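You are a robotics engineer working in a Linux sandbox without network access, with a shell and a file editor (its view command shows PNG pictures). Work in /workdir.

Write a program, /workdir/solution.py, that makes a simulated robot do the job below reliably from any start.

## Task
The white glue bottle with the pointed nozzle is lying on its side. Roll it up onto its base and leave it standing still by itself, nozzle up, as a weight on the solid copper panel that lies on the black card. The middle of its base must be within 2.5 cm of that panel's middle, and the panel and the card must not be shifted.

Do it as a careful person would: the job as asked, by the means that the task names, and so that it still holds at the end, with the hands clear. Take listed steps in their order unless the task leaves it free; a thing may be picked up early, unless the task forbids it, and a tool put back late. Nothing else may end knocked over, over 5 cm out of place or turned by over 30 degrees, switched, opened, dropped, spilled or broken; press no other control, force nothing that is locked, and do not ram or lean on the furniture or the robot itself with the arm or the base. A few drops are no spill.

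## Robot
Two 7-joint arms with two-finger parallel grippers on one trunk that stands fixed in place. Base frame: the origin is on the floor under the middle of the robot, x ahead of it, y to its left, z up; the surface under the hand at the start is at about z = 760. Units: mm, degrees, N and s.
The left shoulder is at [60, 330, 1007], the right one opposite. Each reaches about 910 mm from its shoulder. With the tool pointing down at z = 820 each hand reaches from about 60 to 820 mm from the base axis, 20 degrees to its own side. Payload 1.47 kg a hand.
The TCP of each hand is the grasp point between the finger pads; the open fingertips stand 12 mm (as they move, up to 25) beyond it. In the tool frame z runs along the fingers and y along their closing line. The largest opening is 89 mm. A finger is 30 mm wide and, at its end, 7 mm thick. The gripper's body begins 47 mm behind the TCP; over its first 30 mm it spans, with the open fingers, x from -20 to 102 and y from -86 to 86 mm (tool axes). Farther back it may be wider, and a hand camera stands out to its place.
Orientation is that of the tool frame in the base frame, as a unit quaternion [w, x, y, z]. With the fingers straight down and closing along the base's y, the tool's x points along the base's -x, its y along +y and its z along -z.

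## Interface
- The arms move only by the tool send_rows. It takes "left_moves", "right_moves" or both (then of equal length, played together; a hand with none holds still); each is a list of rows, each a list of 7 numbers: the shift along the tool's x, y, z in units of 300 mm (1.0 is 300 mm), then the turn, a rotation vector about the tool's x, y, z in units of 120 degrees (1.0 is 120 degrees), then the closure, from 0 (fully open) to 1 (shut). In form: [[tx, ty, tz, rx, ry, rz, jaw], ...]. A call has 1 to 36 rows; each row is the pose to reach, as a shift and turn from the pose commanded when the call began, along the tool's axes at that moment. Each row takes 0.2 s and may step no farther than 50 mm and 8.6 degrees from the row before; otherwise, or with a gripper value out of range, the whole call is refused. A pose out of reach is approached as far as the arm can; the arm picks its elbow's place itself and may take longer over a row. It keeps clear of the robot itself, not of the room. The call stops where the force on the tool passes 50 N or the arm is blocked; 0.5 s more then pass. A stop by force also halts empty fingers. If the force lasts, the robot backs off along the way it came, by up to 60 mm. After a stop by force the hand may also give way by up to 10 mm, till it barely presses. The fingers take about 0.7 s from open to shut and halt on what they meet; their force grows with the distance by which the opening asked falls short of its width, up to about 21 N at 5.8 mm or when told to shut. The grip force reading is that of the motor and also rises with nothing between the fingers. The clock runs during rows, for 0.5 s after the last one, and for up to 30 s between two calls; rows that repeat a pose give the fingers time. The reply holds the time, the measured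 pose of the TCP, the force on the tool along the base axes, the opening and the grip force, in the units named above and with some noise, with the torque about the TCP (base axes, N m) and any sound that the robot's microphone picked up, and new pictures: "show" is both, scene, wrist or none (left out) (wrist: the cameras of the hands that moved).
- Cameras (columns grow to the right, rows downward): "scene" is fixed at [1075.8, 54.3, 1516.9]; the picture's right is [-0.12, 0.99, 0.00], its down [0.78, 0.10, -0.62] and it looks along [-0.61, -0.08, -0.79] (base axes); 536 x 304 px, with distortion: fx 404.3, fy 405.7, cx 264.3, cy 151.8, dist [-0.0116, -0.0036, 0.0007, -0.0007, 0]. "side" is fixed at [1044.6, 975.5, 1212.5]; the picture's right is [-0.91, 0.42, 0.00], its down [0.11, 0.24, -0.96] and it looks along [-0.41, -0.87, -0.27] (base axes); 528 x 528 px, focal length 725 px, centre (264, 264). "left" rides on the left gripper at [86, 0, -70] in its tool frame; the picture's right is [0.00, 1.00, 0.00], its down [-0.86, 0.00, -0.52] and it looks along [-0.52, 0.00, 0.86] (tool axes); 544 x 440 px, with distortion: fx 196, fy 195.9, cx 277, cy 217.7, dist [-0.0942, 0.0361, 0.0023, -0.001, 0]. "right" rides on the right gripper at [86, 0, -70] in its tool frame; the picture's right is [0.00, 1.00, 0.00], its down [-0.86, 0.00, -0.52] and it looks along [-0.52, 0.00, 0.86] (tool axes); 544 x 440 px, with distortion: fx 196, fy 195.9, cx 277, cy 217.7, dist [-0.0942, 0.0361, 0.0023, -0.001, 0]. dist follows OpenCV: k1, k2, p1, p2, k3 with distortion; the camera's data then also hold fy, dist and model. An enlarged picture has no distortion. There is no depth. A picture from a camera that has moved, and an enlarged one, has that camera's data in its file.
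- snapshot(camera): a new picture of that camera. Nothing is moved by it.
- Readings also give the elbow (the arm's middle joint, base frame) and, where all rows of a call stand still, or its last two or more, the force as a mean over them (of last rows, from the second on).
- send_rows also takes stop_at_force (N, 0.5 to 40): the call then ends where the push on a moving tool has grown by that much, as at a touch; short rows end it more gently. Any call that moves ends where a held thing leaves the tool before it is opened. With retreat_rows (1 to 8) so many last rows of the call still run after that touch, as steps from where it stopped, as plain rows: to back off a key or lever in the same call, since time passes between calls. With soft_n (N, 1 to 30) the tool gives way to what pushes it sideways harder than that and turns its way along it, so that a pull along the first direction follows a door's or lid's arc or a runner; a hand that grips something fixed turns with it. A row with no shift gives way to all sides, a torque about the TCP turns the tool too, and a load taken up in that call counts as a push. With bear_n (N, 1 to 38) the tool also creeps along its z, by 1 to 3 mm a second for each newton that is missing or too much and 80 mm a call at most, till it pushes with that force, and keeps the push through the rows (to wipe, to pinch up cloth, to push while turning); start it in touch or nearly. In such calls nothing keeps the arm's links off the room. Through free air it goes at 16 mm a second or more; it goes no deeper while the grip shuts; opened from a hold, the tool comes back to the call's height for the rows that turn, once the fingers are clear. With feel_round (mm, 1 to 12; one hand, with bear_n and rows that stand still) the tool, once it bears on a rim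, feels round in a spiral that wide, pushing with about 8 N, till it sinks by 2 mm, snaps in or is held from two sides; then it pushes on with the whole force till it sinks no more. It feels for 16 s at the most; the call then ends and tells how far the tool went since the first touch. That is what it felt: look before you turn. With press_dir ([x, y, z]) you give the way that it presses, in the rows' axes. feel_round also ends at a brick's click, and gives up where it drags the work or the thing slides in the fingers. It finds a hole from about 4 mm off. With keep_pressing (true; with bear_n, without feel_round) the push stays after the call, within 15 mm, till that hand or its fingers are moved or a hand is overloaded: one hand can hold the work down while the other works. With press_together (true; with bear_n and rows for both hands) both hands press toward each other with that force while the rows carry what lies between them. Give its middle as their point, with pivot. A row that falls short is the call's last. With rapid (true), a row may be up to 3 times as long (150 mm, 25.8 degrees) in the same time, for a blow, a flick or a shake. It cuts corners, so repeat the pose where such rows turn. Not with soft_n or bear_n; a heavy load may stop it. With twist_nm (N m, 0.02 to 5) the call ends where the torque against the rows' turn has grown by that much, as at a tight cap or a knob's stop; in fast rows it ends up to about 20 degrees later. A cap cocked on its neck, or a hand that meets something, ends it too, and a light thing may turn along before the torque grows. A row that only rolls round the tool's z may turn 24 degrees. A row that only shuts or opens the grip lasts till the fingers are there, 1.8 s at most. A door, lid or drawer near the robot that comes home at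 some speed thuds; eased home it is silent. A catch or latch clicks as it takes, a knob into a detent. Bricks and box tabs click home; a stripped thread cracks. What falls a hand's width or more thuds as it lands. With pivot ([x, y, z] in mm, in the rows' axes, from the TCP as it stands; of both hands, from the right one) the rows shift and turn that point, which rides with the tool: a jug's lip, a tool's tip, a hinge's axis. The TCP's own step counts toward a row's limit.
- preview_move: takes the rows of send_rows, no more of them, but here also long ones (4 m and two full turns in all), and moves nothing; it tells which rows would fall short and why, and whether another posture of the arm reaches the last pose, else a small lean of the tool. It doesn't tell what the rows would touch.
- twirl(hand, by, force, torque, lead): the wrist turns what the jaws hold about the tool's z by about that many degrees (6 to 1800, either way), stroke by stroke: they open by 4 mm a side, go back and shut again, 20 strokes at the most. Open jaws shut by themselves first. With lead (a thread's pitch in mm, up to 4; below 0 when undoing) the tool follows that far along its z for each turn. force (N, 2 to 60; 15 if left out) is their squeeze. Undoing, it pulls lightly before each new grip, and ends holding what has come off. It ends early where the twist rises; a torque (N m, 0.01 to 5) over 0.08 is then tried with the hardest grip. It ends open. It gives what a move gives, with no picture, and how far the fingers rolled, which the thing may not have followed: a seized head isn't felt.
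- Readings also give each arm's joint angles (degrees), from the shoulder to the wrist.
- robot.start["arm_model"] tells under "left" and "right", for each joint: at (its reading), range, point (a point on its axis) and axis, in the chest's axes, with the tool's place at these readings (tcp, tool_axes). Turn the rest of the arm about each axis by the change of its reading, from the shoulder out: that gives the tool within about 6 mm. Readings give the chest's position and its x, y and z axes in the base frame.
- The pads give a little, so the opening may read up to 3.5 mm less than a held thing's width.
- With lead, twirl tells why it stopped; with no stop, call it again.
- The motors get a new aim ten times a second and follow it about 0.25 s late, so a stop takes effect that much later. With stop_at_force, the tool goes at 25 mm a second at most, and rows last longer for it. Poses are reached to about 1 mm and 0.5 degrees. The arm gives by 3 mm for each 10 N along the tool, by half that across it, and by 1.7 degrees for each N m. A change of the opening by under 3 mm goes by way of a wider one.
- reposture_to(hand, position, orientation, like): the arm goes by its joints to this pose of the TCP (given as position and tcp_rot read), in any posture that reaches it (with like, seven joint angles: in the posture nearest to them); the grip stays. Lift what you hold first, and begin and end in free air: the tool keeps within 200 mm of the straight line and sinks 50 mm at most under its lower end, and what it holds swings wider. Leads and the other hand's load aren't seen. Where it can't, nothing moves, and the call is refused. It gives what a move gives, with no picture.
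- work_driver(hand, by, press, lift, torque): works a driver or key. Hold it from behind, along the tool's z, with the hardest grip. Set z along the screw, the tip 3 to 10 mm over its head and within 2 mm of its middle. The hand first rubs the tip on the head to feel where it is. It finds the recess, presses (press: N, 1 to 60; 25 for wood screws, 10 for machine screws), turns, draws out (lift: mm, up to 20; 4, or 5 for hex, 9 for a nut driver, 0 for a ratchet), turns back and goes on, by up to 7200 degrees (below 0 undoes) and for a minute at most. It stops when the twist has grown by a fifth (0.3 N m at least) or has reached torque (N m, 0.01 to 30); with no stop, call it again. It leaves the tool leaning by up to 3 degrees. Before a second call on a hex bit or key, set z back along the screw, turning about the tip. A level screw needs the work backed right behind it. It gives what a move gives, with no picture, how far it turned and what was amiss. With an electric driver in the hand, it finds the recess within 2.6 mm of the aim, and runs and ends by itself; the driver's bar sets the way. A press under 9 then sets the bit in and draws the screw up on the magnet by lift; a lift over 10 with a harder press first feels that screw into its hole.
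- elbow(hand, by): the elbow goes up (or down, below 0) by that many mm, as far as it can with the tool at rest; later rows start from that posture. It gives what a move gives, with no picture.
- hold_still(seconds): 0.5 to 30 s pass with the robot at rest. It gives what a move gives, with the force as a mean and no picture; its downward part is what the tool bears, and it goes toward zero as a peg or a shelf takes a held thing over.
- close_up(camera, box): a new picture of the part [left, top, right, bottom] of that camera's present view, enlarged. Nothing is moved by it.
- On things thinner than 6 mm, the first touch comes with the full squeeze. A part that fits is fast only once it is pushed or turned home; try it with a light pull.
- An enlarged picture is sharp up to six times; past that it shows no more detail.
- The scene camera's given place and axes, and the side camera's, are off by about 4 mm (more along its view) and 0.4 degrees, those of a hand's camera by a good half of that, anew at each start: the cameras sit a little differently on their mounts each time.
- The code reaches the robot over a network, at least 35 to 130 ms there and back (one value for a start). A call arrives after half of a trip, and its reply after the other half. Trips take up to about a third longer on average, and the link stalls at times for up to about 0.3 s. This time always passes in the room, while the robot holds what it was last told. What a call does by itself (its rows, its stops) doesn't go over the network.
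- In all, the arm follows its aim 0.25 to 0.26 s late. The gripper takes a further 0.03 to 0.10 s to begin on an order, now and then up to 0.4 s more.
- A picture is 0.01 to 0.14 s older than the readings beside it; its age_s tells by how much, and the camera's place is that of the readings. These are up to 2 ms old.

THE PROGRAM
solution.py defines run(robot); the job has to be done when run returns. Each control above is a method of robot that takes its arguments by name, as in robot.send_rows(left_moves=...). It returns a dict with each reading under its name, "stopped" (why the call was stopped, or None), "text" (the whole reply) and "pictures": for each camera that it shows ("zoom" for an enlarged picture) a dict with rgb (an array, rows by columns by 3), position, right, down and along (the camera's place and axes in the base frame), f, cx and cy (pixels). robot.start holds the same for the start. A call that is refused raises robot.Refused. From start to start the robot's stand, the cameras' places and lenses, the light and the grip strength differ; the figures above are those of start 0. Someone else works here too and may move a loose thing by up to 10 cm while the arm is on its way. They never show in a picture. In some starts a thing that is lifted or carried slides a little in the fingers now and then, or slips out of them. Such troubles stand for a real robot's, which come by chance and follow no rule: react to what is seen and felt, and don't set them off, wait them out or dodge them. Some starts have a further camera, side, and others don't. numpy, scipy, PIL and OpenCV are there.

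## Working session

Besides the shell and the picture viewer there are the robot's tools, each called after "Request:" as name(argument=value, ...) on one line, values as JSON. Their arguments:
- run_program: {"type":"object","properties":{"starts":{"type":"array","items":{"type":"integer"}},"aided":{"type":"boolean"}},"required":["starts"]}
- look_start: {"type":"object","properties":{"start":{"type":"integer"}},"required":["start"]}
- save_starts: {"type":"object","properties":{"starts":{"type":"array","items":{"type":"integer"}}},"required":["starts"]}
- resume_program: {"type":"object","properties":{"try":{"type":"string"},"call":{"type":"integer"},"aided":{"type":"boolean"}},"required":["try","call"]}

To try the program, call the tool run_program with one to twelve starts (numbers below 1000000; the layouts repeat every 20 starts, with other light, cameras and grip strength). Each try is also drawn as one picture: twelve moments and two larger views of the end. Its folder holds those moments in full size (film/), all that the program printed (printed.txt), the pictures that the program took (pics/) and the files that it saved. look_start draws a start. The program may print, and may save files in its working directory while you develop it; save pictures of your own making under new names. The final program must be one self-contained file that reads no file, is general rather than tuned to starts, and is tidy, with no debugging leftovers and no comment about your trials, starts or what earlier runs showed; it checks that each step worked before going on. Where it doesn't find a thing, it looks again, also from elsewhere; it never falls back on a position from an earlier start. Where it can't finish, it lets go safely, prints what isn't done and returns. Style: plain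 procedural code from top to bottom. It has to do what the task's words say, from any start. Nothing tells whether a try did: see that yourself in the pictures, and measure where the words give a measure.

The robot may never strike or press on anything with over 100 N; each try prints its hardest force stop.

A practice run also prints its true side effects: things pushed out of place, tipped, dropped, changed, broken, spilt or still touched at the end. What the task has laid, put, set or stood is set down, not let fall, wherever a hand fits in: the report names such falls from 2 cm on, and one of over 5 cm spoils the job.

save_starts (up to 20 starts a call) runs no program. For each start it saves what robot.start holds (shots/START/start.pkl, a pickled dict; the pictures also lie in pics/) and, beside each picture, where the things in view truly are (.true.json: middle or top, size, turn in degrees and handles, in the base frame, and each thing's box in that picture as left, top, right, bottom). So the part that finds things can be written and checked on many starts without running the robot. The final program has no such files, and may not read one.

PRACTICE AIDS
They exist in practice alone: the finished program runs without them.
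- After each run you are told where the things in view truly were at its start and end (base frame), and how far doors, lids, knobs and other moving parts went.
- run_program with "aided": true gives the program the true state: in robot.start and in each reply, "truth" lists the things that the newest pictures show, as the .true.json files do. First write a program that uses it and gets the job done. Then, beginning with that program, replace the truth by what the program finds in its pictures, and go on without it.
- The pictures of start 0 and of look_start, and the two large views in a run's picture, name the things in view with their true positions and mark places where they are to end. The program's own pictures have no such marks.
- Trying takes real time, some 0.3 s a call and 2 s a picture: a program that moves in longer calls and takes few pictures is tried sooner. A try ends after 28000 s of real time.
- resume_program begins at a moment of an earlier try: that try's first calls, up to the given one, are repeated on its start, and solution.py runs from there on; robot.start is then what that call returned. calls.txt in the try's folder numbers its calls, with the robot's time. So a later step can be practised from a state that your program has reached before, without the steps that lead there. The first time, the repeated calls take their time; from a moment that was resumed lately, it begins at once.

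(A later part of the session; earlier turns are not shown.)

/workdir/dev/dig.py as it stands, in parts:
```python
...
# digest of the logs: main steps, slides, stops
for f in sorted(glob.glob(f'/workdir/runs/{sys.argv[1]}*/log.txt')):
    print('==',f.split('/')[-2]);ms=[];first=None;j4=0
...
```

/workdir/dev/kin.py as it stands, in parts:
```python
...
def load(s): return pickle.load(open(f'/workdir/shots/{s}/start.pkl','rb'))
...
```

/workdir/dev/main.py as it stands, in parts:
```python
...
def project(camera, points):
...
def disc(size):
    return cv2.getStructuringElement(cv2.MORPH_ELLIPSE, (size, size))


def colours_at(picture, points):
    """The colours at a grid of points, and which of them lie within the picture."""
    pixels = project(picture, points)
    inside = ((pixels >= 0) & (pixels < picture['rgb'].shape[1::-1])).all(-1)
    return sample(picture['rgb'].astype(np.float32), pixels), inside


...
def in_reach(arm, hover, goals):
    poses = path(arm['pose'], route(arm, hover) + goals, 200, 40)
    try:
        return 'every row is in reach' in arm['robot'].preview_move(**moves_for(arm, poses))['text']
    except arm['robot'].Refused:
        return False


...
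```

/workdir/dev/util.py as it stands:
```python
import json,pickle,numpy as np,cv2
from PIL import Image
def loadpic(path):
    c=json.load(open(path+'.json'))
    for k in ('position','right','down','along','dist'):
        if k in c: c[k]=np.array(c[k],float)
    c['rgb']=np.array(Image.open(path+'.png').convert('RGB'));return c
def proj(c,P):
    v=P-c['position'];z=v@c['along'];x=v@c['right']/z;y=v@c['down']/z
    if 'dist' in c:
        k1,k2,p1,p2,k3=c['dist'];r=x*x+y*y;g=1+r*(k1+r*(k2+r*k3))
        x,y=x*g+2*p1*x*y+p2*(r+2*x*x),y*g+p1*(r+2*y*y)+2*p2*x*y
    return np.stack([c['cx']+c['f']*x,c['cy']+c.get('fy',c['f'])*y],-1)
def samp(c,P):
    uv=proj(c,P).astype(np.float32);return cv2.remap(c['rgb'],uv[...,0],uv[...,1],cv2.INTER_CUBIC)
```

Request:
run_program(starts=[1000,1001,1002,1003,1004,1005,1006,1007,1008,1009,1010,1016])

```text
start 1000: the program ran to its end; ended at 159 s after 115 calls; force stops 0; side effects: none; picture: runs/012_start1000/film.png
truly, at the start (base frame, mm): craft glue bottle middle [758.0, -145.0, 780.0], turned -99.0 degrees; copper spacer panel middle [637.0, 95.0, 766.0], turned -93.0 degrees; white background panel middle [665.0, -300.0, 760.0], turned -92.0 degrees; cream greeting label middle [755.0, -285.0, 760.0], turned -87.0 degrees; copper art deco frame middle [646.0, -4.0, 765.0], turned -95.0 degrees; cream card base middle [625.0, -455.0, 760.0], turned -88.0 degrees; black card panel middle [637.0, 97.0, 765.0], turned -94.0 degrees; kraft gift tag middle [755.0, -385.0, 760.0], turned -94.0 degrees; tweezer leg middle [818.0, -118.0, 771.0], turned to -0.0 degrees (shut 0.0, open 4.0); steel craft tweezers middle [816.0, -122.0, 768.0], turned -122.0 degrees; long copper strip middle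 [674.0, 288.0, 765.0], turned 100.0 degrees; red ink pad lid middle [850.0, -290.0, 774.0], turned -90.0 degrees; red ink pad middle [850.0, -290.0, 767.0], turned -90.0 degrees; glass craft mat middle [741.0, 97.0, 762.0], turned -90.0 degrees; green ink pad lid middle [850.0, -390.0, 774.0], turned -90.0 degrees; green ink pad middle [850.0, -390.0, 767.0], turned -90.0 degrees
truly, at the end (base frame, mm): craft glue bottle middle [638.0, 94.0, 823.0], turned -78.0 degrees; copper spacer panel middle [637.0, 95.0, 766.0], turned -93.0 degrees; cream card base middle [625.0, -455.0, 760.0], turned -88.0 degrees
truly, parts that move: tweezer leg turns from 0 (shut) to 4 (open) degrees: -0 at the start, -0 to -0 on the way, -0 at the end
The glue bottle stands on the copper panel.

start 1001: the program ran to its end; ended at 159 s after 110 calls; force stops 0; side effects: none; picture: runs/012_start1001/film.png
truly, at the start (base frame, mm): craft glue bottle middle [808.0, -195.0, 780.0], turned -99.0 degrees; copper spacer panel middle [687.0, 45.0, 766.0], turned -93.0 degrees; white background panel middle [715.0, -350.0, 760.0], turned -92.0 degrees; cream card base middle [675.0, -505.0, 760.0], turned -88.0 degrees; cream greeting label middle [805.0, -335.0, 760.0], turned -87.0 degrees; kraft gift tag middle [805.0, -435.0, 760.0], turned -94.0 degrees; black card panel middle [687.0, 47.0, 765.0], turned -94.0 degrees; copper art deco frame middle [696.0, -54.0, 765.0], turned -95.0 degrees; long copper strip middle [724.0, 238.0, 765.0], turned 100.0 degrees; red ink pad lid middle [900.0, -340.0, 774.0], turned -90.0 degrees; tweezer leg middle [868.0, -168.0, 771.0], turned to -0.0 degrees (shut 0.0, open 4.0); steel craft tweezers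 middle [866.0, -171.0, 768.0], turned -122.0 degrees; red ink pad middle [900.0, -340.0, 767.0], turned -90.0 degrees; green ink pad lid middle [900.0, -440.0, 774.0], turned -90.0 degrees; green ink pad middle [900.0, -440.0, 767.0], turned -90.0 degrees; glass craft mat middle [791.0, 47.0, 762.0], turned -90.0 degrees
truly, at the end (base frame, mm): craft glue bottle middle [690.0, 45.0, 823.0], turned -89.0 degrees; copper spacer panel middle [687.0, 45.0, 766.0], turned -93.0 degrees
truly, parts that move: tweezer leg turns from 0 (shut) to 4 (open) degrees: -0 at the start, -0 to -0 on the way, -0 at the end
The glue bottle stands on the copper panel.

start 1002: the program ran to its end; ended at 160 s after 116 calls; force stops 0; side effects: none; picture: runs/012_start1002/film.png
truly, at the start (base frame, mm): craft glue bottle middle [808.0, -145.0, 780.0], turned -99.0 degrees; copper spacer panel middle [687.0, 95.0, 766.0], turned -93.0 degrees; white background panel middle [715.0, -300.0, 760.0], turned -92.0 degrees; cream card base middle [675.0, -455.0, 760.0], turned -88.0 degrees; copper art deco frame middle [696.0, -4.0, 765.0], turned -95.0 degrees; black card panel middle [687.0, 97.0, 765.0], turned -94.0 degrees; cream greeting label middle [805.0, -285.0, 760.0], turned -87.0 degrees; kraft gift tag middle [805.0, -385.0, 760.0], turned -94.0 degrees; long copper strip middle [724.0, 288.0, 765.0], turned 100.0 degrees; short copper strip middle [730.0, 312.0, 766.0], turned 68.0 degrees; tweezer leg middle [868.0, -118.0, 771.0], turned to -0.0 degrees (shut 0.0, open 4.0); steel craft tweezers middle [866.0, -122.0, 768.0], turned -122.0 degrees
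truly, at the end (base frame, mm): craft glue bottle middle [689.0, 96.0, 823.0], turned -86.0 degrees; copper spacer panel middle [687.0, 95.0, 766.0], turned -94.0 degrees
truly, parts that move: tweezer leg turns from 0 (shut) to 4 (open) degrees: -0 at the start, -0 to -0 on the way, -0 at the end
The glue bottle stands on the copper panel.

start 1003: the program ran to its end; ended at 202 s after 116 calls; force stops 0; side effects: none; picture: runs/012_start1003/film.png
truly, at the start (base frame, mm): craft glue bottle middle [758.0, -145.0, 780.0], turned -99.0 degrees; copper spacer panel middle [637.0, 95.0, 766.0], turned -93.0 degrees; white background panel middle [665.0, -300.0, 760.0], turned -92.0 degrees; cream card base middle [625.0, -455.0, 760.0], turned -88.0 degrees; cream greeting label middle [755.0, -285.0, 760.0], turned -87.0 degrees; kraft gift tag middle [755.0, -385.0, 760.0], turned -94.0 degrees; red ink pad lid middle [850.0, -290.0, 774.0], turned -90.0 degrees; red ink pad middle [850.0, -290.0, 767.0], turned -90.0 degrees; green ink pad lid middle [850.0, -390.0, 774.0], turned -90.0 degrees; green ink pad middle [850.0, -390.0, 767.0], turned -90.0 degrees; black card panel middle [637.0, 97.0, 765.0], turned -94.0 degrees; tweezer leg middle [818.0, -118.0, 771.0], turned to -0.0 degrees (shut 0.0, open 4.0); steel craft tweezers middle [816.0, -122.0, 768.0], turned -122.0 degrees; long copper strip middle [674.0, 288.0, 765.0], turned 100.0 degrees; copper art deco frame middle [646.0, -4.0, 765.0], turned -95.0 degrees; art brush middle [825.0, -535.0, 765.0], turned -2.0 degrees
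truly, at the end (base frame, mm): craft glue bottle middle [636.0, 95.0, 823.0], turned -84.0 degrees; copper spacer panel middle [637.0, 95.0, 766.0], turned -93.0 degrees; cream card base middle [625.0, -455.0, 760.0], turned -88.0 degrees
truly, parts that move: tweezer leg turns from 0 (shut) to 4 (open) degrees: -0 at the start, -0 to -0 on the way, -0 at the end; short lamp head turns from -60 (shut) to 60 (open) degrees: 0 at the start, 0 to 0 on the way, 0 at the end
The glue bottle stands on the copper panel.

start 1004: the program ran to its end; ended at 157 s after 113 calls; force stops 0; side effects: none; picture: runs/012_start1004/film.png
truly, at the start (base frame, mm): craft glue bottle middle [808.0, -195.0, 780.0], turned -99.0 degrees; copper spacer panel middle [687.0, 45.0, 766.0], turned -93.0 degrees; black card panel middle [687.0, 47.0, 765.0], turned -94.0 degrees; copper art deco frame middle [696.0, -54.0, 765.0], turned -95.0 degrees; long copper strip middle [724.0, 238.0, 765.0], turned 100.0 degrees; glass craft mat middle [791.0, 47.0, 762.0], turned -90.0 degrees; clear glue cap middle [827.0, 161.0, 781.0], turned -90.0 degrees
truly, at the end (base frame, mm): craft glue bottle middle [688.0, 45.0, 823.0], turned -89.0 degrees; copper spacer panel middle [687.0, 45.0, 766.0], turned -94.0 degrees
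truly, parts that move: tweezer leg turns from 0 (shut) to 4 (open) degrees: -0 at the start, -0 to -0 on the way, -0 at the end
The glue bottle stands on the copper panel.

start 1005: the program ran to its end; ended at 169 s after 116 calls; force stops 0; side effects: none; picture: runs/012_start1005/film.png
truly, at the start (base frame, mm): craft glue bottle middle [808.0, -145.0, 780.0], turned -99.0 degrees; copper spacer panel middle [687.0, 95.0, 766.0], turned -93.0 degrees; long copper strip middle [724.0, 288.0, 765.0], turned 100.0 degrees; black card panel middle [687.0, 97.0, 765.0], turned -94.0 degrees; clear glue cap middle [827.0, 211.0, 781.0], turned -90.0 degrees; glass craft mat middle [791.0, 97.0, 762.0], turned -90.0 degrees; copper art deco frame middle [696.0, -4.0, 765.0], turned -95.0 degrees; copper offcut middle [863.0, 305.0, 766.0], turned 70.0 degrees; copper tree base middle [880.0, 160.0, 766.0], turned -63.0 degrees; copper offcut middle [898.0, 310.0, 767.0], turned 117.0 degrees; copper tree top middle [902.0, 144.0, 765.0], turned -63.0 degrees; copper offcut middle [904.0, 348.0, 766.0], turned 46.0 degrees; copper offcut middle [915.0, 327.0, 766.0], turned -78.0 degrees; copper offcut middle [923.0, 302.0, 766.0], turned 86.0 degrees; copper offcut middle [934.0, 340.0, 766.0], turned -80.0 degrees; white background panel middle [715.0, -300.0, 760.0], turned -92.0 degrees
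truly, at the end (base frame, mm): craft glue bottle middle [684.0, 96.0, 823.0], turned -87.0 degrees; copper spacer panel middle [687.0, 95.0, 766.0], turned -94.0 degrees
truly, parts that move: tweezer leg turns from 0 (shut) to 4 (open) degrees: -0 at the start, -0 to -0 on the way, -0 at the end
The glue bottle stands on the copper panel.

start 1006: the program ran to its end; ended at 157 s after 115 calls; force stops 0; side effects: none; picture: runs/012_start1006/film.png
truly, at the start (base frame, mm): craft glue bottle middle [758.0, -145.0, 780.0], turned -99.0 degrees; copper spacer panel middle [637.0, 95.0, 766.0], turned -93.0 degrees; black card panel middle [637.0, 97.0, 765.0], turned -94.0 degrees; copper art deco frame middle [646.0, -4.0, 765.0], turned -95.0 degrees; white background panel middle [665.0, -300.0, 760.0], turned -92.0 degrees; long copper strip middle [674.0, 288.0, 765.0], turned 100.0 degrees; short copper strip middle [680.0, 312.0, 766.0], turned 68.0 degrees; glass craft mat middle [741.0, 97.0, 762.0], turned -90.0 degrees; clear glue cap middle [777.0, 211.0, 781.0], turned -90.0 degrees; cream greeting label middle [755.0, -285.0, 760.0], turned -87.0 degrees; cream card base middle [625.0, -455.0, 760.0], turned -88.0 degrees; tweezer leg middle [818.0, -118.0, 771.0], turned to -0.0 degrees (shut 0.0, open 4.0); steel craft tweezers middle [816.0, -122.0, 768.0], turned -122.0 degrees
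truly, at the end (base frame, mm): craft glue bottle middle [637.0, 94.0, 823.0], turned -83.0 degrees; copper spacer panel middle [637.0, 95.0, 766.0], turned -93.0 degrees; cream card base middle [625.0, -455.0, 760.0], turned -88.0 degrees
truly, parts that move: tweezer leg turns from 0 (shut) to 4 (open) degrees: -0 at the start, -0 to -0 on the way, -0 at the end
The glue bottle stands on the copper panel.

start 1007: the program ran to its end; ended at 157 s after 113 calls; force stops 0; side effects: none; picture: runs/012_start1007/film.png
truly, at the start (base frame, mm): craft glue bottle middle [808.0, -195.0, 780.0], turned -99.0 degrees; copper spacer panel middle [687.0, 45.0, 766.0], turned -93.0 degrees; black card panel middle [687.0, 47.0, 765.0], turned -94.0 degrees; long copper strip middle [724.0, 238.0, 765.0], turned 100.0 degrees; copper art deco frame middle [696.0, -54.0, 765.0], turned -95.0 degrees; short copper strip middle [730.0, 262.0, 766.0], turned 68.0 degrees; glass craft mat middle [791.0, 47.0, 762.0], turned -90.0 degrees; clear glue cap middle [827.0, 161.0, 781.0], turned -90.0 degrees; white background panel middle [715.0, -350.0, 760.0], turned -92.0 degrees
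truly, at the end (base frame, mm): craft glue bottle middle [686.0, 45.0, 823.0], turned -90.0 degrees; copper spacer panel middle [687.0, 45.0, 766.0], turned -93.0 degrees
truly, parts that move: tweezer leg turns from 0 (shut) to 4 (open) degrees: -0 at the start, -0 to -0 on the way, -0 at the end
The glue bottle stands on the copper panel.

start 1008: the program ran to its end; ended at 160 s after 116 calls; force stops 0; side effects: none; picture: runs/012_start1008/film.png
truly, at the start (base frame, mm): craft glue bottle middle [808.0, -145.0, 780.0], turned -99.0 degrees; copper spacer panel middle [687.0, 95.0, 766.0], turned -93.0 degrees; black card panel middle [687.0, 97.0, 765.0], turned -94.0 degrees; copper art deco frame middle [696.0, -4.0, 765.0], turned -95.0 degrees; white background panel middle [715.0, -300.0, 760.0], turned -92.0 degrees; long copper strip middle [724.0, 288.0, 765.0], turned 100.0 degrees; short copper strip middle [730.0, 312.0, 766.0], turned 68.0 degrees; glass craft mat middle [791.0, 97.0, 762.0], turned -90.0 degrees; cream card base middle [675.0, -455.0, 760.0], turned -88.0 degrees
truly, at the end (base frame, mm): craft glue bottle middle [683.0, 92.0, 823.0], turned -86.0 degrees; copper spacer panel middle [687.0, 95.0, 766.0], turned -93.0 degrees
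truly, parts that move: tweezer leg turns from 0 (shut) to 4 (open) degrees: -0 at the start, -0 to -0 on the way, -0 at the end
The glue bottle stands on the copper panel.

start 1009: the program ran to its end; ended at 173 s after 117 calls; force stops 0; side effects: none; picture: runs/012_start1009/film.png
truly, at the start (base frame, mm): craft glue bottle middle [758.0, -145.0, 780.0], turned -99.0 degrees; copper spacer panel middle [637.0, 95.0, 766.0], turned -93.0 degrees; long copper strip middle [674.0, 288.0, 765.0], turned 100.0 degrees; short copper strip middle [680.0, 312.0, 766.0], turned 68.0 degrees; clear glue cap middle [777.0, 211.0, 781.0], turned -90.0 degrees; black card panel middle [637.0, 97.0, 765.0], turned -94.0 degrees; copper offcut middle [813.0, 305.0, 766.0], turned 70.0 degrees; glass craft mat middle [741.0, 97.0, 762.0], turned -90.0 degrees; copper offcut middle [832.0, 316.0, 765.0], turned 90.0 degrees; white background panel middle [665.0, -300.0, 760.0], turned -92.0 degrees; copper offcut middle [836.0, 320.0, 766.0], turned 7.0 degrees; copper offcut middle [839.0, 299.0, 767.0], turned -95.0 degrees; copper offcut middle [848.0, 310.0, 767.0], turned 117.0 degrees; copper tree base middle [830.0, 160.0, 766.0], turned -63.0 degrees; wide copper tree tier middle [835.0, 172.0, 765.0], turned -30.0 degrees; copper offcut middle [866.0, 299.0, 766.0], turned 86.0 degrees
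truly, at the end (base frame, mm): craft glue bottle middle [638.0, 97.0, 823.0], turned -92.0 degrees; copper spacer panel middle [637.0, 95.0, 766.0], turned -94.0 degrees; cream card base middle [625.0, -455.0, 760.0], turned -88.0 degrees
truly, parts that move: tweezer leg turns from 0 (shut) to 4 (open) degrees: -0 at the start, -0 to -0 on the way, -0 at the end
The glue bottle stands on the copper panel.

start 1010: the program ran to its end; ended at 177 s after 113 calls; force stops 0; side effects: none; picture: runs/012_start1010/film.png
truly, at the start (base frame, mm): craft glue bottle middle [808.0, -195.0, 780.0], turned -99.0 degrees; copper spacer panel middle [687.0, 45.0, 766.0], turned -93.0 degrees; black card panel middle [687.0, 47.0, 765.0], turned -94.0 degrees; long copper strip middle [724.0, 238.0, 765.0], turned 100.0 degrees; copper art deco frame middle [696.0, -54.0, 765.0], turned -95.0 degrees
truly, at the end (base frame, mm): craft glue bottle middle [686.0, 46.0, 823.0], turned -91.0 degrees; copper spacer panel middle [687.0, 45.0, 766.0], turned -93.0 degrees
truly, parts that move: tweezer leg turns from 0 (shut) to 4 (open) degrees: -0 at the start, -0 to -0 on the way, -0 at the end
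The glue bottle stands on the copper panel.

start 1016: the program ran to its end; ended at 167 s after 115 calls; force stops 0; side effects: none; picture: runs/012_start1016/film.png
truly, at the start (base frame, mm): craft glue bottle middle [808.0, -145.0, 780.0], turned -99.0 degrees; copper spacer panel middle [687.0, 95.0, 766.0], turned -93.0 degrees; white background panel middle [715.0, -300.0, 760.0], turned -92.0 degrees; cream card base middle [675.0, -455.0, 760.0], turned -88.0 degrees; cream greeting label middle [805.0, -285.0, 760.0], turned -87.0 degrees; kraft gift tag middle [805.0, -385.0, 760.0], turned -94.0 degrees; black card panel middle [687.0, 97.0, 765.0], turned -94.0 degrees; red ink pad lid middle [900.0, -290.0, 774.0], turned -90.0 degrees; copper art deco frame middle [696.0, -4.0, 765.0], turned -95.0 degrees; red ink pad middle [900.0, -290.0, 767.0], turned -90.0 degrees; green ink pad lid middle [900.0, -390.0, 774.0], turned -90.0 degrees; green ink pad middle [900.0, -390.0, 767.0], turned -90.0 degrees; long copper strip middle [724.0, 288.0, 765.0], turned 100.0 degrees; tweezer leg middle [868.0, -118.0, 771.0], turned to -0.0 degrees (shut 0.0, open 4.0); steel craft tweezers middle [866.0, -121.0, 768.0], turned -122.0 degrees; white insert paper middle [690.0, -655.0, 760.0]
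truly, at the end (base frame, mm): craft glue bottle middle [682.0, 96.0, 823.0], turned -79.0 degrees; copper spacer panel middle [687.0, 95.0, 766.0], turned -93.0 degrees
truly, parts that move: tweezer leg turns from 0 (shut) to 4 (open) degrees: -0 at the start, -0 to -0 on the way, -0 at the end
The glue bottle stands on the copper panel.
```

```bash
cd /workdir/dev; cat > t16.py <<'E'
import glob,json,sys,numpy as np,cv2,main as m
from util import loadpic
from PIL import Image,ImageDraw
def truth(s): return np.array({0:(637,95),1:(687,45),2:(687,95)}[s%20%3] if s%20<15 else (687,95),float)
tiles=[]
for d in sorted(glob.glob(f'/workdir/runs/{sys.argv[1]}*')):
    s=int(d.split('start')[1]);P=truth(s)
    sc=sorted(glob.glob(d+'/pics/*scene.json'));a,b=loadpic(sc[1][:-5]),loadpic(sc[-1][:-5])
    u=m.project(b,np.append(P,800.)).astype(int)
    crop=Image.fromarray(b['rgb']).crop((u[0]-70,u[1]-55,u[0]+70,u[1]+50)).resize((320,240),Image.BICUBIC)
    ImageDraw.Draw(crop).text((4,4),str(s),fill=(255,255,0));tiles.append(np.array(crop))
    # panel and card, before and after, in the hand camera's two looks from above
    W=[j for j in sorted(glob.glob(d+'/pics/*right.json')) if '000_' not in j and (lambda c:c['position'][2]>930 and np.linalg.norm(np.array(c['position'][:2])-P)<200)(json.load(open(j)))]
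    out=[]
    for j in (W[0],W[-1]):
        pic=loadpic(j[:-5]);x,y=np.mgrid[-110:110:.5,-90:90:.5]
        rgb=m.colours_at(pic,np.dstack([x+P[0],y+P[1],np.full(x.shape,765.5)]))[0]
        r=[]
        for mask in ((rgb[...,0]>1.25*rgb[...,2]+12)&(rgb[...,0]>45)&(abs(x)<75)&(abs(y)<55), rgb.max(2)<45):
            k=cv2.morphologyEx(np.uint8(mask),cv2.MORPH_OPEN,m.disc(9))
            c=max(cv2.findContours(k,cv2.RETR_EXTERNAL,cv2.CHAIN_APPROX_NONE)[0],key=cv2.contourArea)
            (cy,cx),sz,an=cv2.minAreaRect(c);r+=[cx/2-110,cy/2-90,(an+45)%90-45]
        out.append(r)
    names=[l.split()[-1] for l in open(d+'/calls.txt')]
    print(s,'panel/card change dx dy dyaw',np.round(np.subtract(out[1],out[0]),1),'previews',names.count('preview_move'))
tiles+= [0*tiles[0]]*(-len(tiles)%4)
Image.fromarray(np.vstack([np.hstack(tiles[i:i+4]) for i in range(0,len(tiles),4)])).save('/tmp/ends.png')
E
python3 t16.py 012; head -5 ../runs/012_start1003/calls.txt; grep -c . ../runs/012_start1003/calls.txt; grep -v "send_rows$\|snapshot$\|preview_move$" ../runs/012_*/calls.txt | grep -v reposture | head
```

```text
1000 panel/card change dx dy dyaw [-1.   0.2 -0.2 -0.6  0.2  0.1] previews 7
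1001 panel/card change dx dy dyaw [-1.4 -0.6 -0.2 -0.8 -0.5 -0.1] previews 6
1002 panel/card change dx dy dyaw [-0.5 -0.1  0.3 21.2 -1.8  0.5] previews 8
1003 panel/card change dx dy dyaw [-0.4  0.2 -0.1 -0.2  0.2  0. ] previews 7
1004 panel/card change dx dy dyaw [-0.7  0.1 -0.1 -0.6  0.1  0.1] previews 7
1005 panel/card change dx dy dyaw [-0.4  0.2  0.2 -0.3  0.1 -0.2] previews 8
1006 panel/card change dx dy dyaw [-0.7 -0.2 -0.1 -0.2 -0.3 -0.1] previews 7
1007 panel/card change dx dy dyaw [-1.2 -0.4  0.1 -0.9  0.1 -0.2] previews 7
1008 panel/card change dx dy dyaw [-0.6 -0.1 -0.  -0.4 -0.2 -0.3] previews 8
1009 panel/card change dx dy dyaw [-1.4  0.1 -0.3 -1.1  0.2 -0.1] previews 7
1010 panel/card change dx dy dyaw [-0.3 -0.1 -0.7 -0.2 -0.1 -0.5] previews 7
1016 panel/card change dx dy dyaw [ 0.4  0.  -0.2  0.4  0.  -0.1] previews 7
1 1.9 s reposture_to
2 5.0 s reposture_to
3 5.1 s snapshot
4 5.3 s snapshot
5 35.4 s snapshot
116
```

View /tmp/ends.png

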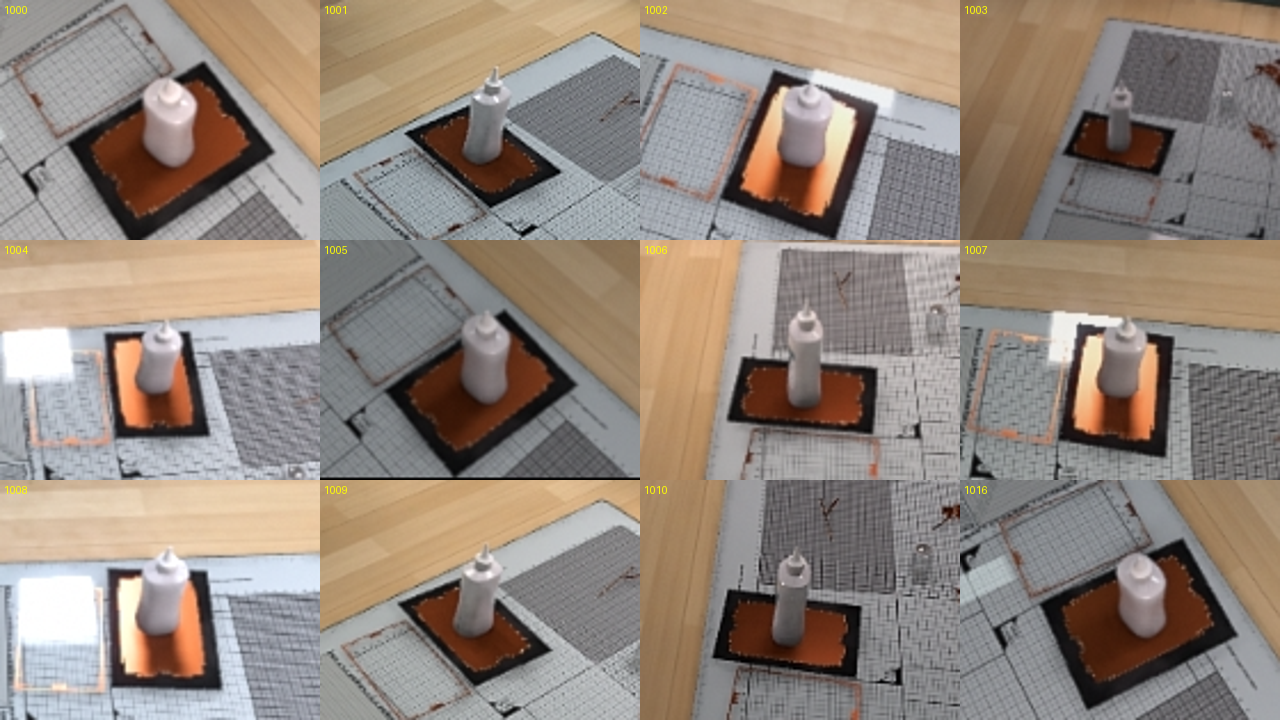

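```bash
cd /workdir/dev; cat > t17.py <<'E'
import glob,json,sys,numpy as np
for d in sorted(glob.glob(f'/workdir/runs/{sys.argv[1]}*')):
    rows=[]
    for j in sorted(glob.glob(d+'/pics/*right.json')+glob.glob(d+'/pics/*left.json')):
        if '/000_' in j: continue
        c=json.load(open(j));r,dn,al=(np.array(c[k]) for k in('right','down','along'))
        X=-0.86*dn-0.52*al;Z=-0.52*dn+0.86*al;X/=np.linalg.norm(X);Z/=np.linalg.norm(Z)
        tcp=np.array(c['position'])-86*X+70*Z
        lean=np.degrees(np.arctan2(-X[2],-Z[2]));rows.append((*tcp,lean))
    s=[];prev=None
    for x,y,z,l in rows:
        if prev is None or abs(z-prev[2])>4 or abs(l-prev[3])>3 or np.hypot(x-prev[0],y-prev[1])>55: s.append('(%d %d z%d L%d)'%(x,y,z,l))
        prev=(x,y,z,l)
    print(d.split('start')[1],' '.join(s))
E
python3 t17.py 012; R=../runs/012_start1002/pics; python3 - <<'E'
import glob,numpy as np,main as m
from util import loadpic
from PIL import Image
sc=sorted(glob.glob('/workdir/runs/012_start1002/pics/*scene.json'));T=[]
for j in (sc[1],sc[-1]):
    x,y=np.mgrid[-110:110:.5,-110:110:.5]
    T.append(np.uint8(m.colours_at(loadpic(j[:-5]),np.dstack([x+687,y+95,np.full(x.shape,765.5)]))[0]))
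T.append(np.uint8(np.clip(3*abs(T[0].astype(int)-T[1]),0,255)))
Image.fromarray(np.hstack(T)).save('/tmp/m.png')
E
```

```text
1000 (491 -120 z938 L19) (735 -147 z829 L9) (742 -144 z833 L10) (447 -134 z866 L10) (480 -137 z831 L-45) (478 -138 z791 L-45) (452 -136 z818 L-13) (418 -135 z829 L18) (390 -131 z820 L44) (338 -128 z870 L44) (603 79 z938 L20) (353 -129 z874 L39) (402 -130 z816 L40) (401 -130 z834 L40) (583 86 z880 L40) (608 72 z935 L20)
1001 (491 -119 z935 L20) (791 -188 z835 L10) (477 -118 z865 L10) (509 -120 z831 L-45) (507 -120 z791 L-44) (483 -118 z818 L-13) (449 -117 z826 L18) (421 -115 z820 L44) (368 -112 z871 L44) (642 21 z936 L20) (382 -116 z876 L39) (431 -114 z815 L40) (432 -115 z832 L40) (634 44 z879 L40) (644 17 z933 L19)
1002 (490 -118 z932 L19) (790 -147 z834 L20) (793 -141 z834 L10) (479 -117 z864 L10) (509 -119 z831 L-45) (510 -120 z790 L-44) (486 -118 z819 L-13) (449 -115 z828 L18) (421 -115 z821 L45) (367 -111 z873 L45) (627 48 z936 L19) (380 -113 z872 L39) (431 -114 z816 L39) (431 -114 z834 L39) (636 91 z878 L39) (623 51 z936 L19)
1003 (493 -119 z936 L19) (739 -178 z828 L10) (446 -136 z864 L10) (479 -138 z831 L-44) (472 -137 z790 L-45) (448 -137 z819 L-13) (414 -134 z825 L18) (386 -132 z820 L45) (333 -128 z870 L45) (605 77 z936 L19) (348 -132 z872 L40) (393 -132 z815 L39) (394 -132 z833 L39) (581 85 z879 L40) (607 73 z934 L19)
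1004 (491 -119 z934 L20) (782 -195 z830 L9) (477 -117 z863 L10) (510 -116 z832 L-45) (503 -116 z791 L-44) (479 -114 z818 L-12) (445 -111 z827 L19) (417 -109 z820 L45) (364 -108 z870 L45) (644 20 z934 L19) (377 -109 z874 L39) (425 -109 z817 L39) (424 -110 z834 L39) (633 45 z880 L39) (642 20 z936 L20)
1005 (491 -123 z933 L19) (784 -151 z832 L20) (793 -144 z831 L9) (478 -118 z863 L9) (511 -125 z830 L-45) (506 -123 z791 L-45) (481 -120 z821 L-12) (449 -117 z826 L18) (419 -114 z821 L44) (366 -109 z870 L44) (623 48 z938 L19) (382 -116 z869 L40) (428 -117 z815 L40) (430 -116 z837 L40) (627 91 z878 L39) (625 49 z935 L20)
1006 (493 -120 z932 L19) (743 -130 z832 L9) (445 -132 z871 L10) (481 -138 z828 L-45) (475 -134 z791 L-45) (448 -132 z819 L-13) (413 -128 z829 L19) (387 -127 z821 L44) (332 -124 z871 L44) (608 74 z934 L19) (349 -124 z873 L40) (394 -126 z817 L39) (396 -126 z835 L39) (583 89 z879 L39) (609 73 z936 L19)
1007 (496 -119 z937 L19) (783 -193 z829 L10) (477 -117 z863 L9) (508 -117 z832 L-45) (502 -118 z791 L-45) (477 -116 z817 L-13) (444 -114 z829 L18) (415 -112 z818 L45) (361 -110 z866 L44) (645 17 z938 L20) (377 -108 z872 L39) (425 -112 z815 L39) (425 -113 z835 L39) (632 46 z878 L39) (643 21 z937 L19)
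1008 (493 -122 z936 L20) (778 -136 z828 L19) (725 -115 z832 L9) (477 -119 z866 L10) (505 -120 z830 L-45) (500 -121 z790 L-44) (477 -119 z818 L-13) (442 -117 z826 L18) (415 -115 z816 L45) (362 -109 z864 L45) (623 53 z936 L19) (371 -114 z874 L39) (422 -114 z814 L40) (422 -113 z835 L40) (625 88 z877 L40) (619 51 z936 L19)
1009 (491 -119 z935 L19) (726 -141 z830 L9) (447 -134 z864 L10) (480 -134 z831 L-45) (476 -132 z791 L-44) (451 -131 z820 L-12) (416 -129 z829 L19) (387 -129 z822 L45) (332 -127 z872 L45) (607 74 z934 L19) (350 -122 z871 L40) (400 -127 z816 L40) (401 -127 z835 L39) (625 84 z841 L40) (587 90 z885 L40) (607 74 z935 L20)
1010 (489 -122 z936 L20) (785 -183 z828 L10) (730 -129 z831 L9) (476 -118 z863 L10) (507 -120 z831 L-45) (501 -120 z790 L-45) (477 -120 z818 L-13) (442 -118 z829 L19) (414 -115 z821 L44) (363 -111 z869 L44) (642 21 z938 L20) (372 -111 z870 L40) (426 -118 z814 L40) (426 -118 z834 L40) (634 45 z876 L40) (642 18 z936 L20)
1016 (489 -120 z935 L20) (776 -146 z829 L9) (477 -122 z868 L10) (508 -123 z832 L-44) (504 -124 z791 L-44) (477 -122 z819 L-12) (444 -119 z828 L19) (414 -117 z822 L44) (361 -113 z868 L44) (620 58 z938 L19) (377 -117 z872 L40) (424 -118 z815 L40) (425 -119 z837 L39) (628 90 z877 L40) (622 50 z936 L19)
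```

View /tmp/m.png

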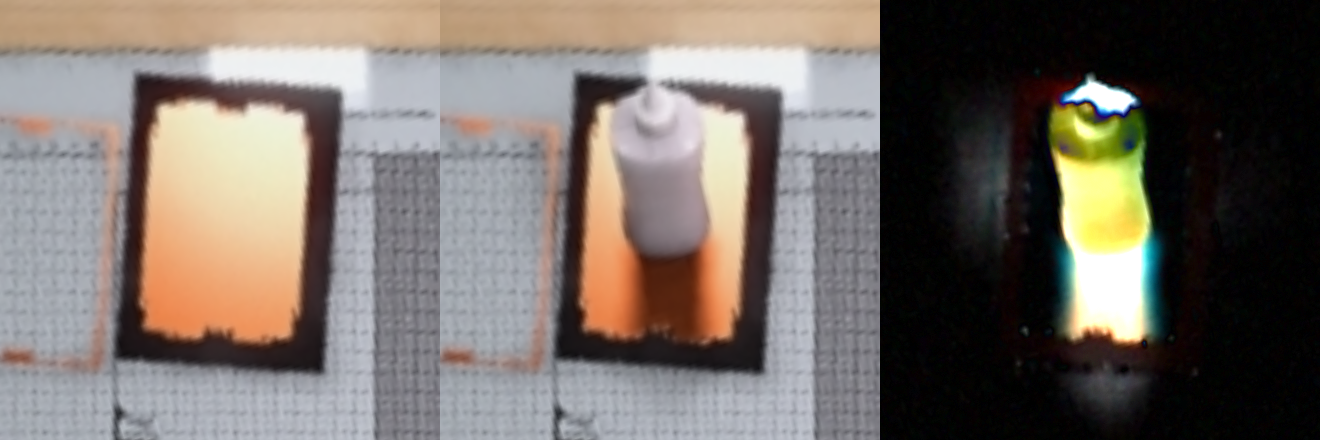

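Request:
run_program(starts=[5311,5312,5313,5314,5315,5317,5318,5319,77720,77721,77723,77724])

```text
start 5311: the program ran to its end; ended at 206 s after 139 calls; force stops 0; side effects: none; picture: runs/013_start5311/film.png
truly, at the start (base frame, mm): craft glue bottle middle [808.0, -145.0, 780.0], turned -99.0 degrees; copper spacer panel middle [687.0, 95.0, 766.0], turned -93.0 degrees; black card panel middle [687.0, 97.0, 765.0], turned -94.0 degrees; copper art deco frame middle [696.0, -4.0, 765.0], turned -95.0 degrees; white background panel middle [715.0, -300.0, 760.0], turned -92.0 degrees
truly, at the end (base frame, mm): craft glue bottle middle [686.0, 94.0, 823.0], turned -90.0 degrees; copper spacer panel middle [687.0, 95.0, 766.0], turned -94.0 degrees; cream card base middle [675.0, -455.0, 760.0], turned -88.0 degrees
truly, parts that move: tweezer leg turns from 0 (shut) to 4 (open) degrees: -0 at the start, -0 to -0 on the way, -0 at the end
The glue bottle stands on the copper panel.

start 5312: the program ran to its end; ended at 158 s after 117 calls; force stops 0; side effects: none; picture: runs/013_start5312/film.png
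truly, at the start (base frame, mm): craft glue bottle middle [758.0, -145.0, 780.0], turned -99.0 degrees; copper spacer panel middle [637.0, 95.0, 766.0], turned -93.0 degrees; white background panel middle [665.0, -300.0, 760.0], turned -92.0 degrees; copper art deco frame middle [646.0, -4.0, 765.0], turned -95.0 degrees; black card panel middle [637.0, 97.0, 765.0], turned -94.0 degrees; cream card base middle [625.0, -455.0, 760.0], turned -88.0 degrees; cream greeting label middle [755.0, -285.0, 760.0], turned -87.0 degrees
truly, at the end (base frame, mm): craft glue bottle middle [637.0, 94.0, 823.0], turned -93.0 degrees; copper spacer panel middle [637.0, 95.0, 766.0], turned -94.0 degrees; cream card base middle [625.0, -455.0, 760.0], turned -88.0 degrees
truly, parts that move: tweezer leg turns from 0 (shut) to 4 (open) degrees: -0 at the start, -0 to -0 on the way, -0 at the end
The glue bottle stands on the copper panel.

start 5313: the program ran to its end; ended at 162 s after 113 calls; force stops 0; side effects: none; picture: runs/013_start5313/film.png
truly, at the start (base frame, mm): craft glue bottle middle [808.0, -195.0, 780.0], turned -99.0 degrees; copper spacer panel middle [687.0, 45.0, 766.0], turned -93.0 degrees; white background panel middle [715.0, -350.0, 760.0], turned -92.0 degrees; black card panel middle [687.0, 47.0, 765.0], turned -94.0 degrees; cream card base middle [675.0, -505.0, 760.0], turned -88.0 degrees; long copper strip middle [724.0, 238.0, 765.0], turned 100.0 degrees; short copper strip middle [730.0, 262.0, 766.0], turned 68.0 degrees; copper art deco frame middle [696.0, -54.0, 765.0], turned -95.0 degrees; cream greeting label middle [805.0, -335.0, 760.0], turned -87.0 degrees; glass craft mat middle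 [791.0, 47.0, 762.0], turned -90.0 degrees
truly, at the end (base frame, mm): craft glue bottle middle [685.0, 46.0, 823.0], turned -90.0 degrees; copper spacer panel middle [687.0, 45.0, 766.0], turned -93.0 degrees
truly, parts that move: tweezer leg turns from 0 (shut) to 4 (open) degrees: -0 at the start, -0 to -0 on the way, -0 at the end
The glue bottle stands on the copper panel.

start 5314: the program ran to its end; ended at 166 s after 116 calls; force stops 0; side effects: none; picture: runs/013_start5314/film.png
truly, at the start (base frame, mm): craft glue bottle middle [808.0, -145.0, 780.0], turned -99.0 degrees; copper spacer panel middle [687.0, 95.0, 766.0], turned -93.0 degrees; long copper strip middle [724.0, 288.0, 765.0], turned 100.0 degrees; short copper strip middle [730.0, 312.0, 766.0], turned 68.0 degrees; black card panel middle [687.0, 97.0, 765.0], turned -94.0 degrees; clear glue cap middle [827.0, 211.0, 781.0], turned -90.0 degrees; glass craft mat middle [791.0, 97.0, 762.0], turned -90.0 degrees; copper art deco frame middle [696.0, -4.0, 765.0], turned -95.0 degrees; copper offcut middle [863.0, 305.0, 766.0], turned 70.0 degrees; narrow copper tree tier middle [879.0, 163.0, 766.0], turned -43.0 degrees; copper tree base middle [880.0, 160.0, 766.0], turned -63.0 degrees; copper offcut middle [882.0, 316.0, 765.0], turned 90.0 degrees; wide copper tree tier middle [885.0, 172.0, 765.0], turned -30.0 degrees; copper offcut middle [886.0, 320.0, 766.0], turned 7.0 degrees; copper offcut middle [889.0, 299.0, 767.0], turned -95.0 degrees; copper offcut middle [898.0, 310.0, 767.0], turned 117.0 degrees
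truly, at the end (base frame, mm): craft glue bottle middle [687.0, 95.0, 823.0], turned -87.0 degrees; copper spacer panel middle [687.0, 95.0, 766.0], turned -93.0 degrees
truly, parts that move: tweezer leg turns from 0 (shut) to 4 (open) degrees: -0 at the start, -0 to -0 on the way, -0 at the end
The glue bottle stands on the copper panel.

start 5315: the program ran to its end; ended at 171 s after 116 calls; force stops 0; side effects: none; picture: runs/013_start5315/film.png
truly, at the start (base frame, mm): craft glue bottle middle [808.0, -145.0, 780.0], turned -99.0 degrees; copper spacer panel middle [687.0, 95.0, 766.0], turned -93.0 degrees; black card panel middle [687.0, 97.0, 765.0], turned -94.0 degrees; long copper strip middle [724.0, 288.0, 765.0], turned 100.0 degrees; copper art deco frame middle [696.0, -4.0, 765.0], turned -95.0 degrees; white background panel middle [715.0, -300.0, 760.0], turned -92.0 degrees
truly, at the end (base frame, mm): craft glue bottle middle [687.0, 95.0, 823.0], turned -86.0 degrees; copper spacer panel middle [687.0, 95.0, 766.0], turned -93.0 degrees; cream card base middle [675.0, -455.0, 760.0], turned -88.0 degrees
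truly, parts that move: tweezer leg turns from 0 (shut) to 4 (open) degrees: -0 at the start, -0 to -0 on the way, -0 at the end
The glue bottle stands on the copper panel.

start 5317: the program ran to its end; ended at 167 s after 118 calls; force stops 0; side effects: none; picture: runs/013_start5317/film.png
truly, at the start (base frame, mm): craft glue bottle middle [808.0, -145.0, 780.0], turned -99.0 degrees; copper spacer panel middle [687.0, 95.0, 766.0], turned -93.0 degrees; black card panel middle [687.0, 97.0, 765.0], turned -94.0 degrees; long copper strip middle [724.0, 288.0, 765.0], turned 100.0 degrees; white background panel middle [715.0, -300.0, 760.0], turned -92.0 degrees; copper art deco frame middle [696.0, -4.0, 765.0], turned -95.0 degrees
truly, at the end (base frame, mm): craft glue bottle middle [686.0, 94.0, 823.0], turned -86.0 degrees; copper spacer panel middle [687.0, 95.0, 766.0], turned -94.0 degrees; cream card base middle [675.0, -455.0, 760.0], turned -88.0 degrees
truly, parts that move: tweezer leg turns from 0 (shut) to 4 (open) degrees: -0 at the start, -0 to -0 on the way, -0 at the end
The glue bottle stands on the copper panel.

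start 5318: the program ran to its end; ended at 198 s after 135 calls; force stops 0; side effects: none; picture: runs/013_start5318/film.png
truly, at the start (base frame, mm): craft glue bottle middle [808.0, -145.0, 780.0], turned -99.0 degrees; copper spacer panel middle [687.0, 95.0, 766.0], turned -93.0 degrees; white background panel middle [715.0, -300.0, 760.0], turned -92.0 degrees; cream greeting label middle [805.0, -285.0, 760.0], turned -87.0 degrees; copper art deco frame middle [696.0, -4.0, 765.0], turned -95.0 degrees; cream card base middle [675.0, -455.0, 760.0], turned -88.0 degrees; kraft gift tag middle [805.0, -385.0, 760.0], turned -94.0 degrees; tweezer leg middle [868.0, -118.0, 771.0], turned to -0.0 degrees (shut 0.0, open 4.0); steel craft tweezers middle [866.0, -122.0, 768.0], turned -122.0 degrees; red ink pad lid middle [900.0, -290.0, 774.0], turned -90.0 degrees; red ink pad middle [900.0, -290.0, 767.0], turned -90.0 degrees; black card panel middle [687.0, 97.0, 765.0], turned -94.0 degrees; green ink pad lid middle [900.0, -390.0, 774.0], turned -90.0 degrees; green ink pad middle [900.0, -390.0, 767.0], turned -90.0 degrees; crumpled purple tape middle [920.0, -88.0, 768.0], turned -90.0 degrees; glass craft mat middle [791.0, 97.0, 762.0], turned -90.0 degrees
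truly, at the end (base frame, mm): craft glue bottle middle [687.0, 96.0, 823.0], turned -86.0 degrees; copper spacer panel middle [687.0, 95.0, 766.0], turned -93.0 degrees
truly, parts that move: tweezer leg turns from 0 (shut) to 4 (open) degrees: -0 at the start, -0 to -0 on the way, -0 at the end
The glue bottle stands on the copper panel.

start 5319: the program ran to its end; ended at 197 s after 138 calls; force stops 0; side effects: none; picture: runs/013_start5319/film.png
truly, at the start (base frame, mm): craft glue bottle middle [808.0, -145.0, 780.0], turned -99.0 degrees; copper spacer panel middle [687.0, 95.0, 766.0], turned -93.0 degrees; black card panel middle [687.0, 97.0, 765.0], turned -94.0 degrees; copper art deco frame middle [696.0, -4.0, 765.0], turned -95.0 degrees; long copper strip middle [724.0, 288.0, 765.0], turned 100.0 degrees; white background panel middle [715.0, -300.0, 760.0], turned -92.0 degrees; short copper strip middle [730.0, 312.0, 766.0], turned 68.0 degrees; glass craft mat middle [791.0, 97.0, 762.0], turned -90.0 degrees; cream card base middle [675.0, -455.0, 760.0], turned -88.0 degrees; clear glue cap middle [827.0, 211.0, 781.0], turned -90.0 degrees
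truly, at the end (base frame, mm): craft glue bottle middle [686.0, 95.0, 823.0], turned -84.0 degrees; copper spacer panel middle [687.0, 95.0, 766.0], turned -93.0 degrees
truly, parts that move: tweezer leg turns from 0 (shut) to 4 (open) degrees: -0 at the start, -0 to -0 on the way, -0 at the end
The glue bottle stands on the copper panel.

start 77720: the program ran to its end; ended at 168 s after 115 calls; force stops 0; side effects: none; picture: runs/013_start77720/film.png
truly, at the start (base frame, mm): craft glue bottle middle [758.0, -145.0, 780.0], turned -99.0 degrees; copper spacer panel middle [637.0, 95.0, 766.0], turned -93.0 degrees; black card panel middle [637.0, 97.0, 765.0], turned -94.0 degrees; long copper strip middle [674.0, 288.0, 765.0], turned 100.0 degrees; copper art deco frame middle [646.0, -4.0, 765.0], turned -95.0 degrees; glass craft mat middle [741.0, 97.0, 762.0], turned -90.0 degrees; white background panel middle [665.0, -300.0, 760.0], turned -92.0 degrees; clear glue cap middle [777.0, 211.0, 781.0], turned -90.0 degrees; short lamp head middle [758.0, -275.0, 1336.0], turned to 0.0 degrees (shut -60.0, open 60.0)
truly, at the end (base frame, mm): craft glue bottle middle [638.0, 96.0, 823.0], turned -82.0 degrees; copper spacer panel middle [637.0, 95.0, 766.0], turned -93.0 degrees; cream card base middle [625.0, -455.0, 760.0], turned -88.0 degrees
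truly, parts that move: short lamp head turns from -60 (shut) to 60 (open) degrees: 0 at the start, 0 to 0 on the way, 0 at the end; tweezer leg turns from 0 (shut) to 4 (open) degrees: -0 at the start, -0 to -0 on the way, -0 at the end
The glue bottle stands on the copper panel.

start 77721: the program ran to its end; ended at 168 s after 110 calls; force stops 0; side effects: none; picture: runs/013_start77721/film.png
truly, at the start (base frame, mm): craft glue bottle middle [808.0, -195.0, 780.0], turned -99.0 degrees; copper spacer panel middle [687.0, 45.0, 766.0], turned -93.0 degrees; white background panel middle [715.0, -350.0, 760.0], turned -92.0 degrees; copper art deco frame middle [696.0, -54.0, 765.0], turned -95.0 degrees; black card panel middle [687.0, 47.0, 765.0], turned -94.0 degrees; long copper strip middle [724.0, 238.0, 765.0], turned 100.0 degrees; cream greeting label middle [805.0, -335.0, 760.0], turned -87.0 degrees; short copper strip middle [730.0, 262.0, 766.0], turned 68.0 degrees; cream card base middle [675.0, -505.0, 760.0], turned -88.0 degrees; kraft gift tag middle [805.0, -435.0, 760.0], turned -94.0 degrees; tweezer leg middle [868.0, -168.0, 771.0], turned to -0.0 degrees (shut 0.0, open 4.0); steel craft tweezers middle [866.0, -172.0, 768.0], turned -122.0 degrees; clear glue cap middle [827.0, 161.0, 781.0], turned -90.0 degrees; glass craft mat middle [791.0, 47.0, 762.0], turned -90.0 degrees; red ink pad lid middle [900.0, -340.0, 774.0], turned -90.0 degrees; red ink pad middle [900.0, -340.0, 767.0], turned -90.0 degrees
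truly, at the end (base frame, mm): craft glue bottle middle [681.0, 45.0, 823.0], turned -82.0 degrees; copper spacer panel middle [687.0, 45.0, 766.0], turned -94.0 degrees
truly, parts that move: tweezer leg turns from 0 (shut) to 4 (open) degrees: -0 at the start, -0 to -0 on the way, -0 at the end; short lamp head turns from -60 (shut) to 60 (open) degrees: 0 at the start, 0 to 0 on the way, 0 at the end
The glue bottle stands on the copper panel.

start 77723: the program ran to its end; ended at 175 s after 117 calls; force stops 0; side effects: none; picture: runs/013_start77723/film.png
truly, at the start (base frame, mm): craft glue bottle middle [758.0, -145.0, 780.0], turned -99.0 degrees; copper spacer panel middle [637.0, 95.0, 766.0], turned -93.0 degrees; black card panel middle [637.0, 97.0, 765.0], turned -94.0 degrees; long copper strip middle [674.0, 288.0, 765.0], turned 100.0 degrees; copper art deco frame middle [646.0, -4.0, 765.0], turned -95.0 degrees; white background panel middle [665.0, -300.0, 760.0], turned -92.0 degrees; glass craft mat middle [741.0, 97.0, 762.0], turned -90.0 degrees; short lamp head middle [758.0, -275.0, 1336.0], turned to 0.0 degrees (shut -60.0, open 60.0); clear glue cap middle [777.0, 211.0, 781.0], turned -90.0 degrees
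truly, at the end (base frame, mm): craft glue bottle middle [635.0, 95.0, 823.0], turned -86.0 degrees; copper spacer panel middle [637.0, 95.0, 766.0], turned -93.0 degrees; cream card base middle [625.0, -455.0, 760.0], turned -88.0 degrees
truly, parts that move: short lamp head turns from -60 (shut) to 60 (open) degrees: 0 at the start, 0 to 0 on the way, 0 at the end; tweezer leg turns from 0 (shut) to 4 (open) degrees: -0 at the start, -0 to -0 on the way, -0 at the end
The glue bottle stands on the copper panel.

start 77724: the program ran to its end; ended at 170 s after 112 calls; force stops 0; side effects: none; picture: runs/013_start77724/film.png
truly, at the start (base frame, mm): craft glue bottle middle [808.0, -195.0, 780.0], turned -99.0 degrees; copper spacer panel middle [687.0, 45.0, 766.0], turned -93.0 degrees; black card panel middle [687.0, 47.0, 765.0], turned -94.0 degrees; long copper strip middle [724.0, 238.0, 765.0], turned 100.0 degrees; copper art deco frame middle [696.0, -54.0, 765.0], turned -95.0 degrees; clear glue cap middle [827.0, 161.0, 781.0], turned -90.0 degrees; glass craft mat middle [791.0, 47.0, 762.0], turned -90.0 degrees; copper offcut middle [863.0, 255.0, 766.0], turned 70.0 degrees; copper tree base middle [880.0, 110.0, 766.0], turned -63.0 degrees
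truly, at the end (base frame, mm): craft glue bottle middle [683.0, 45.0, 823.0], turned -80.0 degrees; copper spacer panel middle [687.0, 45.0, 766.0], turned -93.0 degrees
truly, parts that move: tweezer leg turns from 0 (shut) to 4 (open) degrees: -0 at the start, -0 to -0 on the way, -0 at the end
The glue bottle stands on the copper panel.
```

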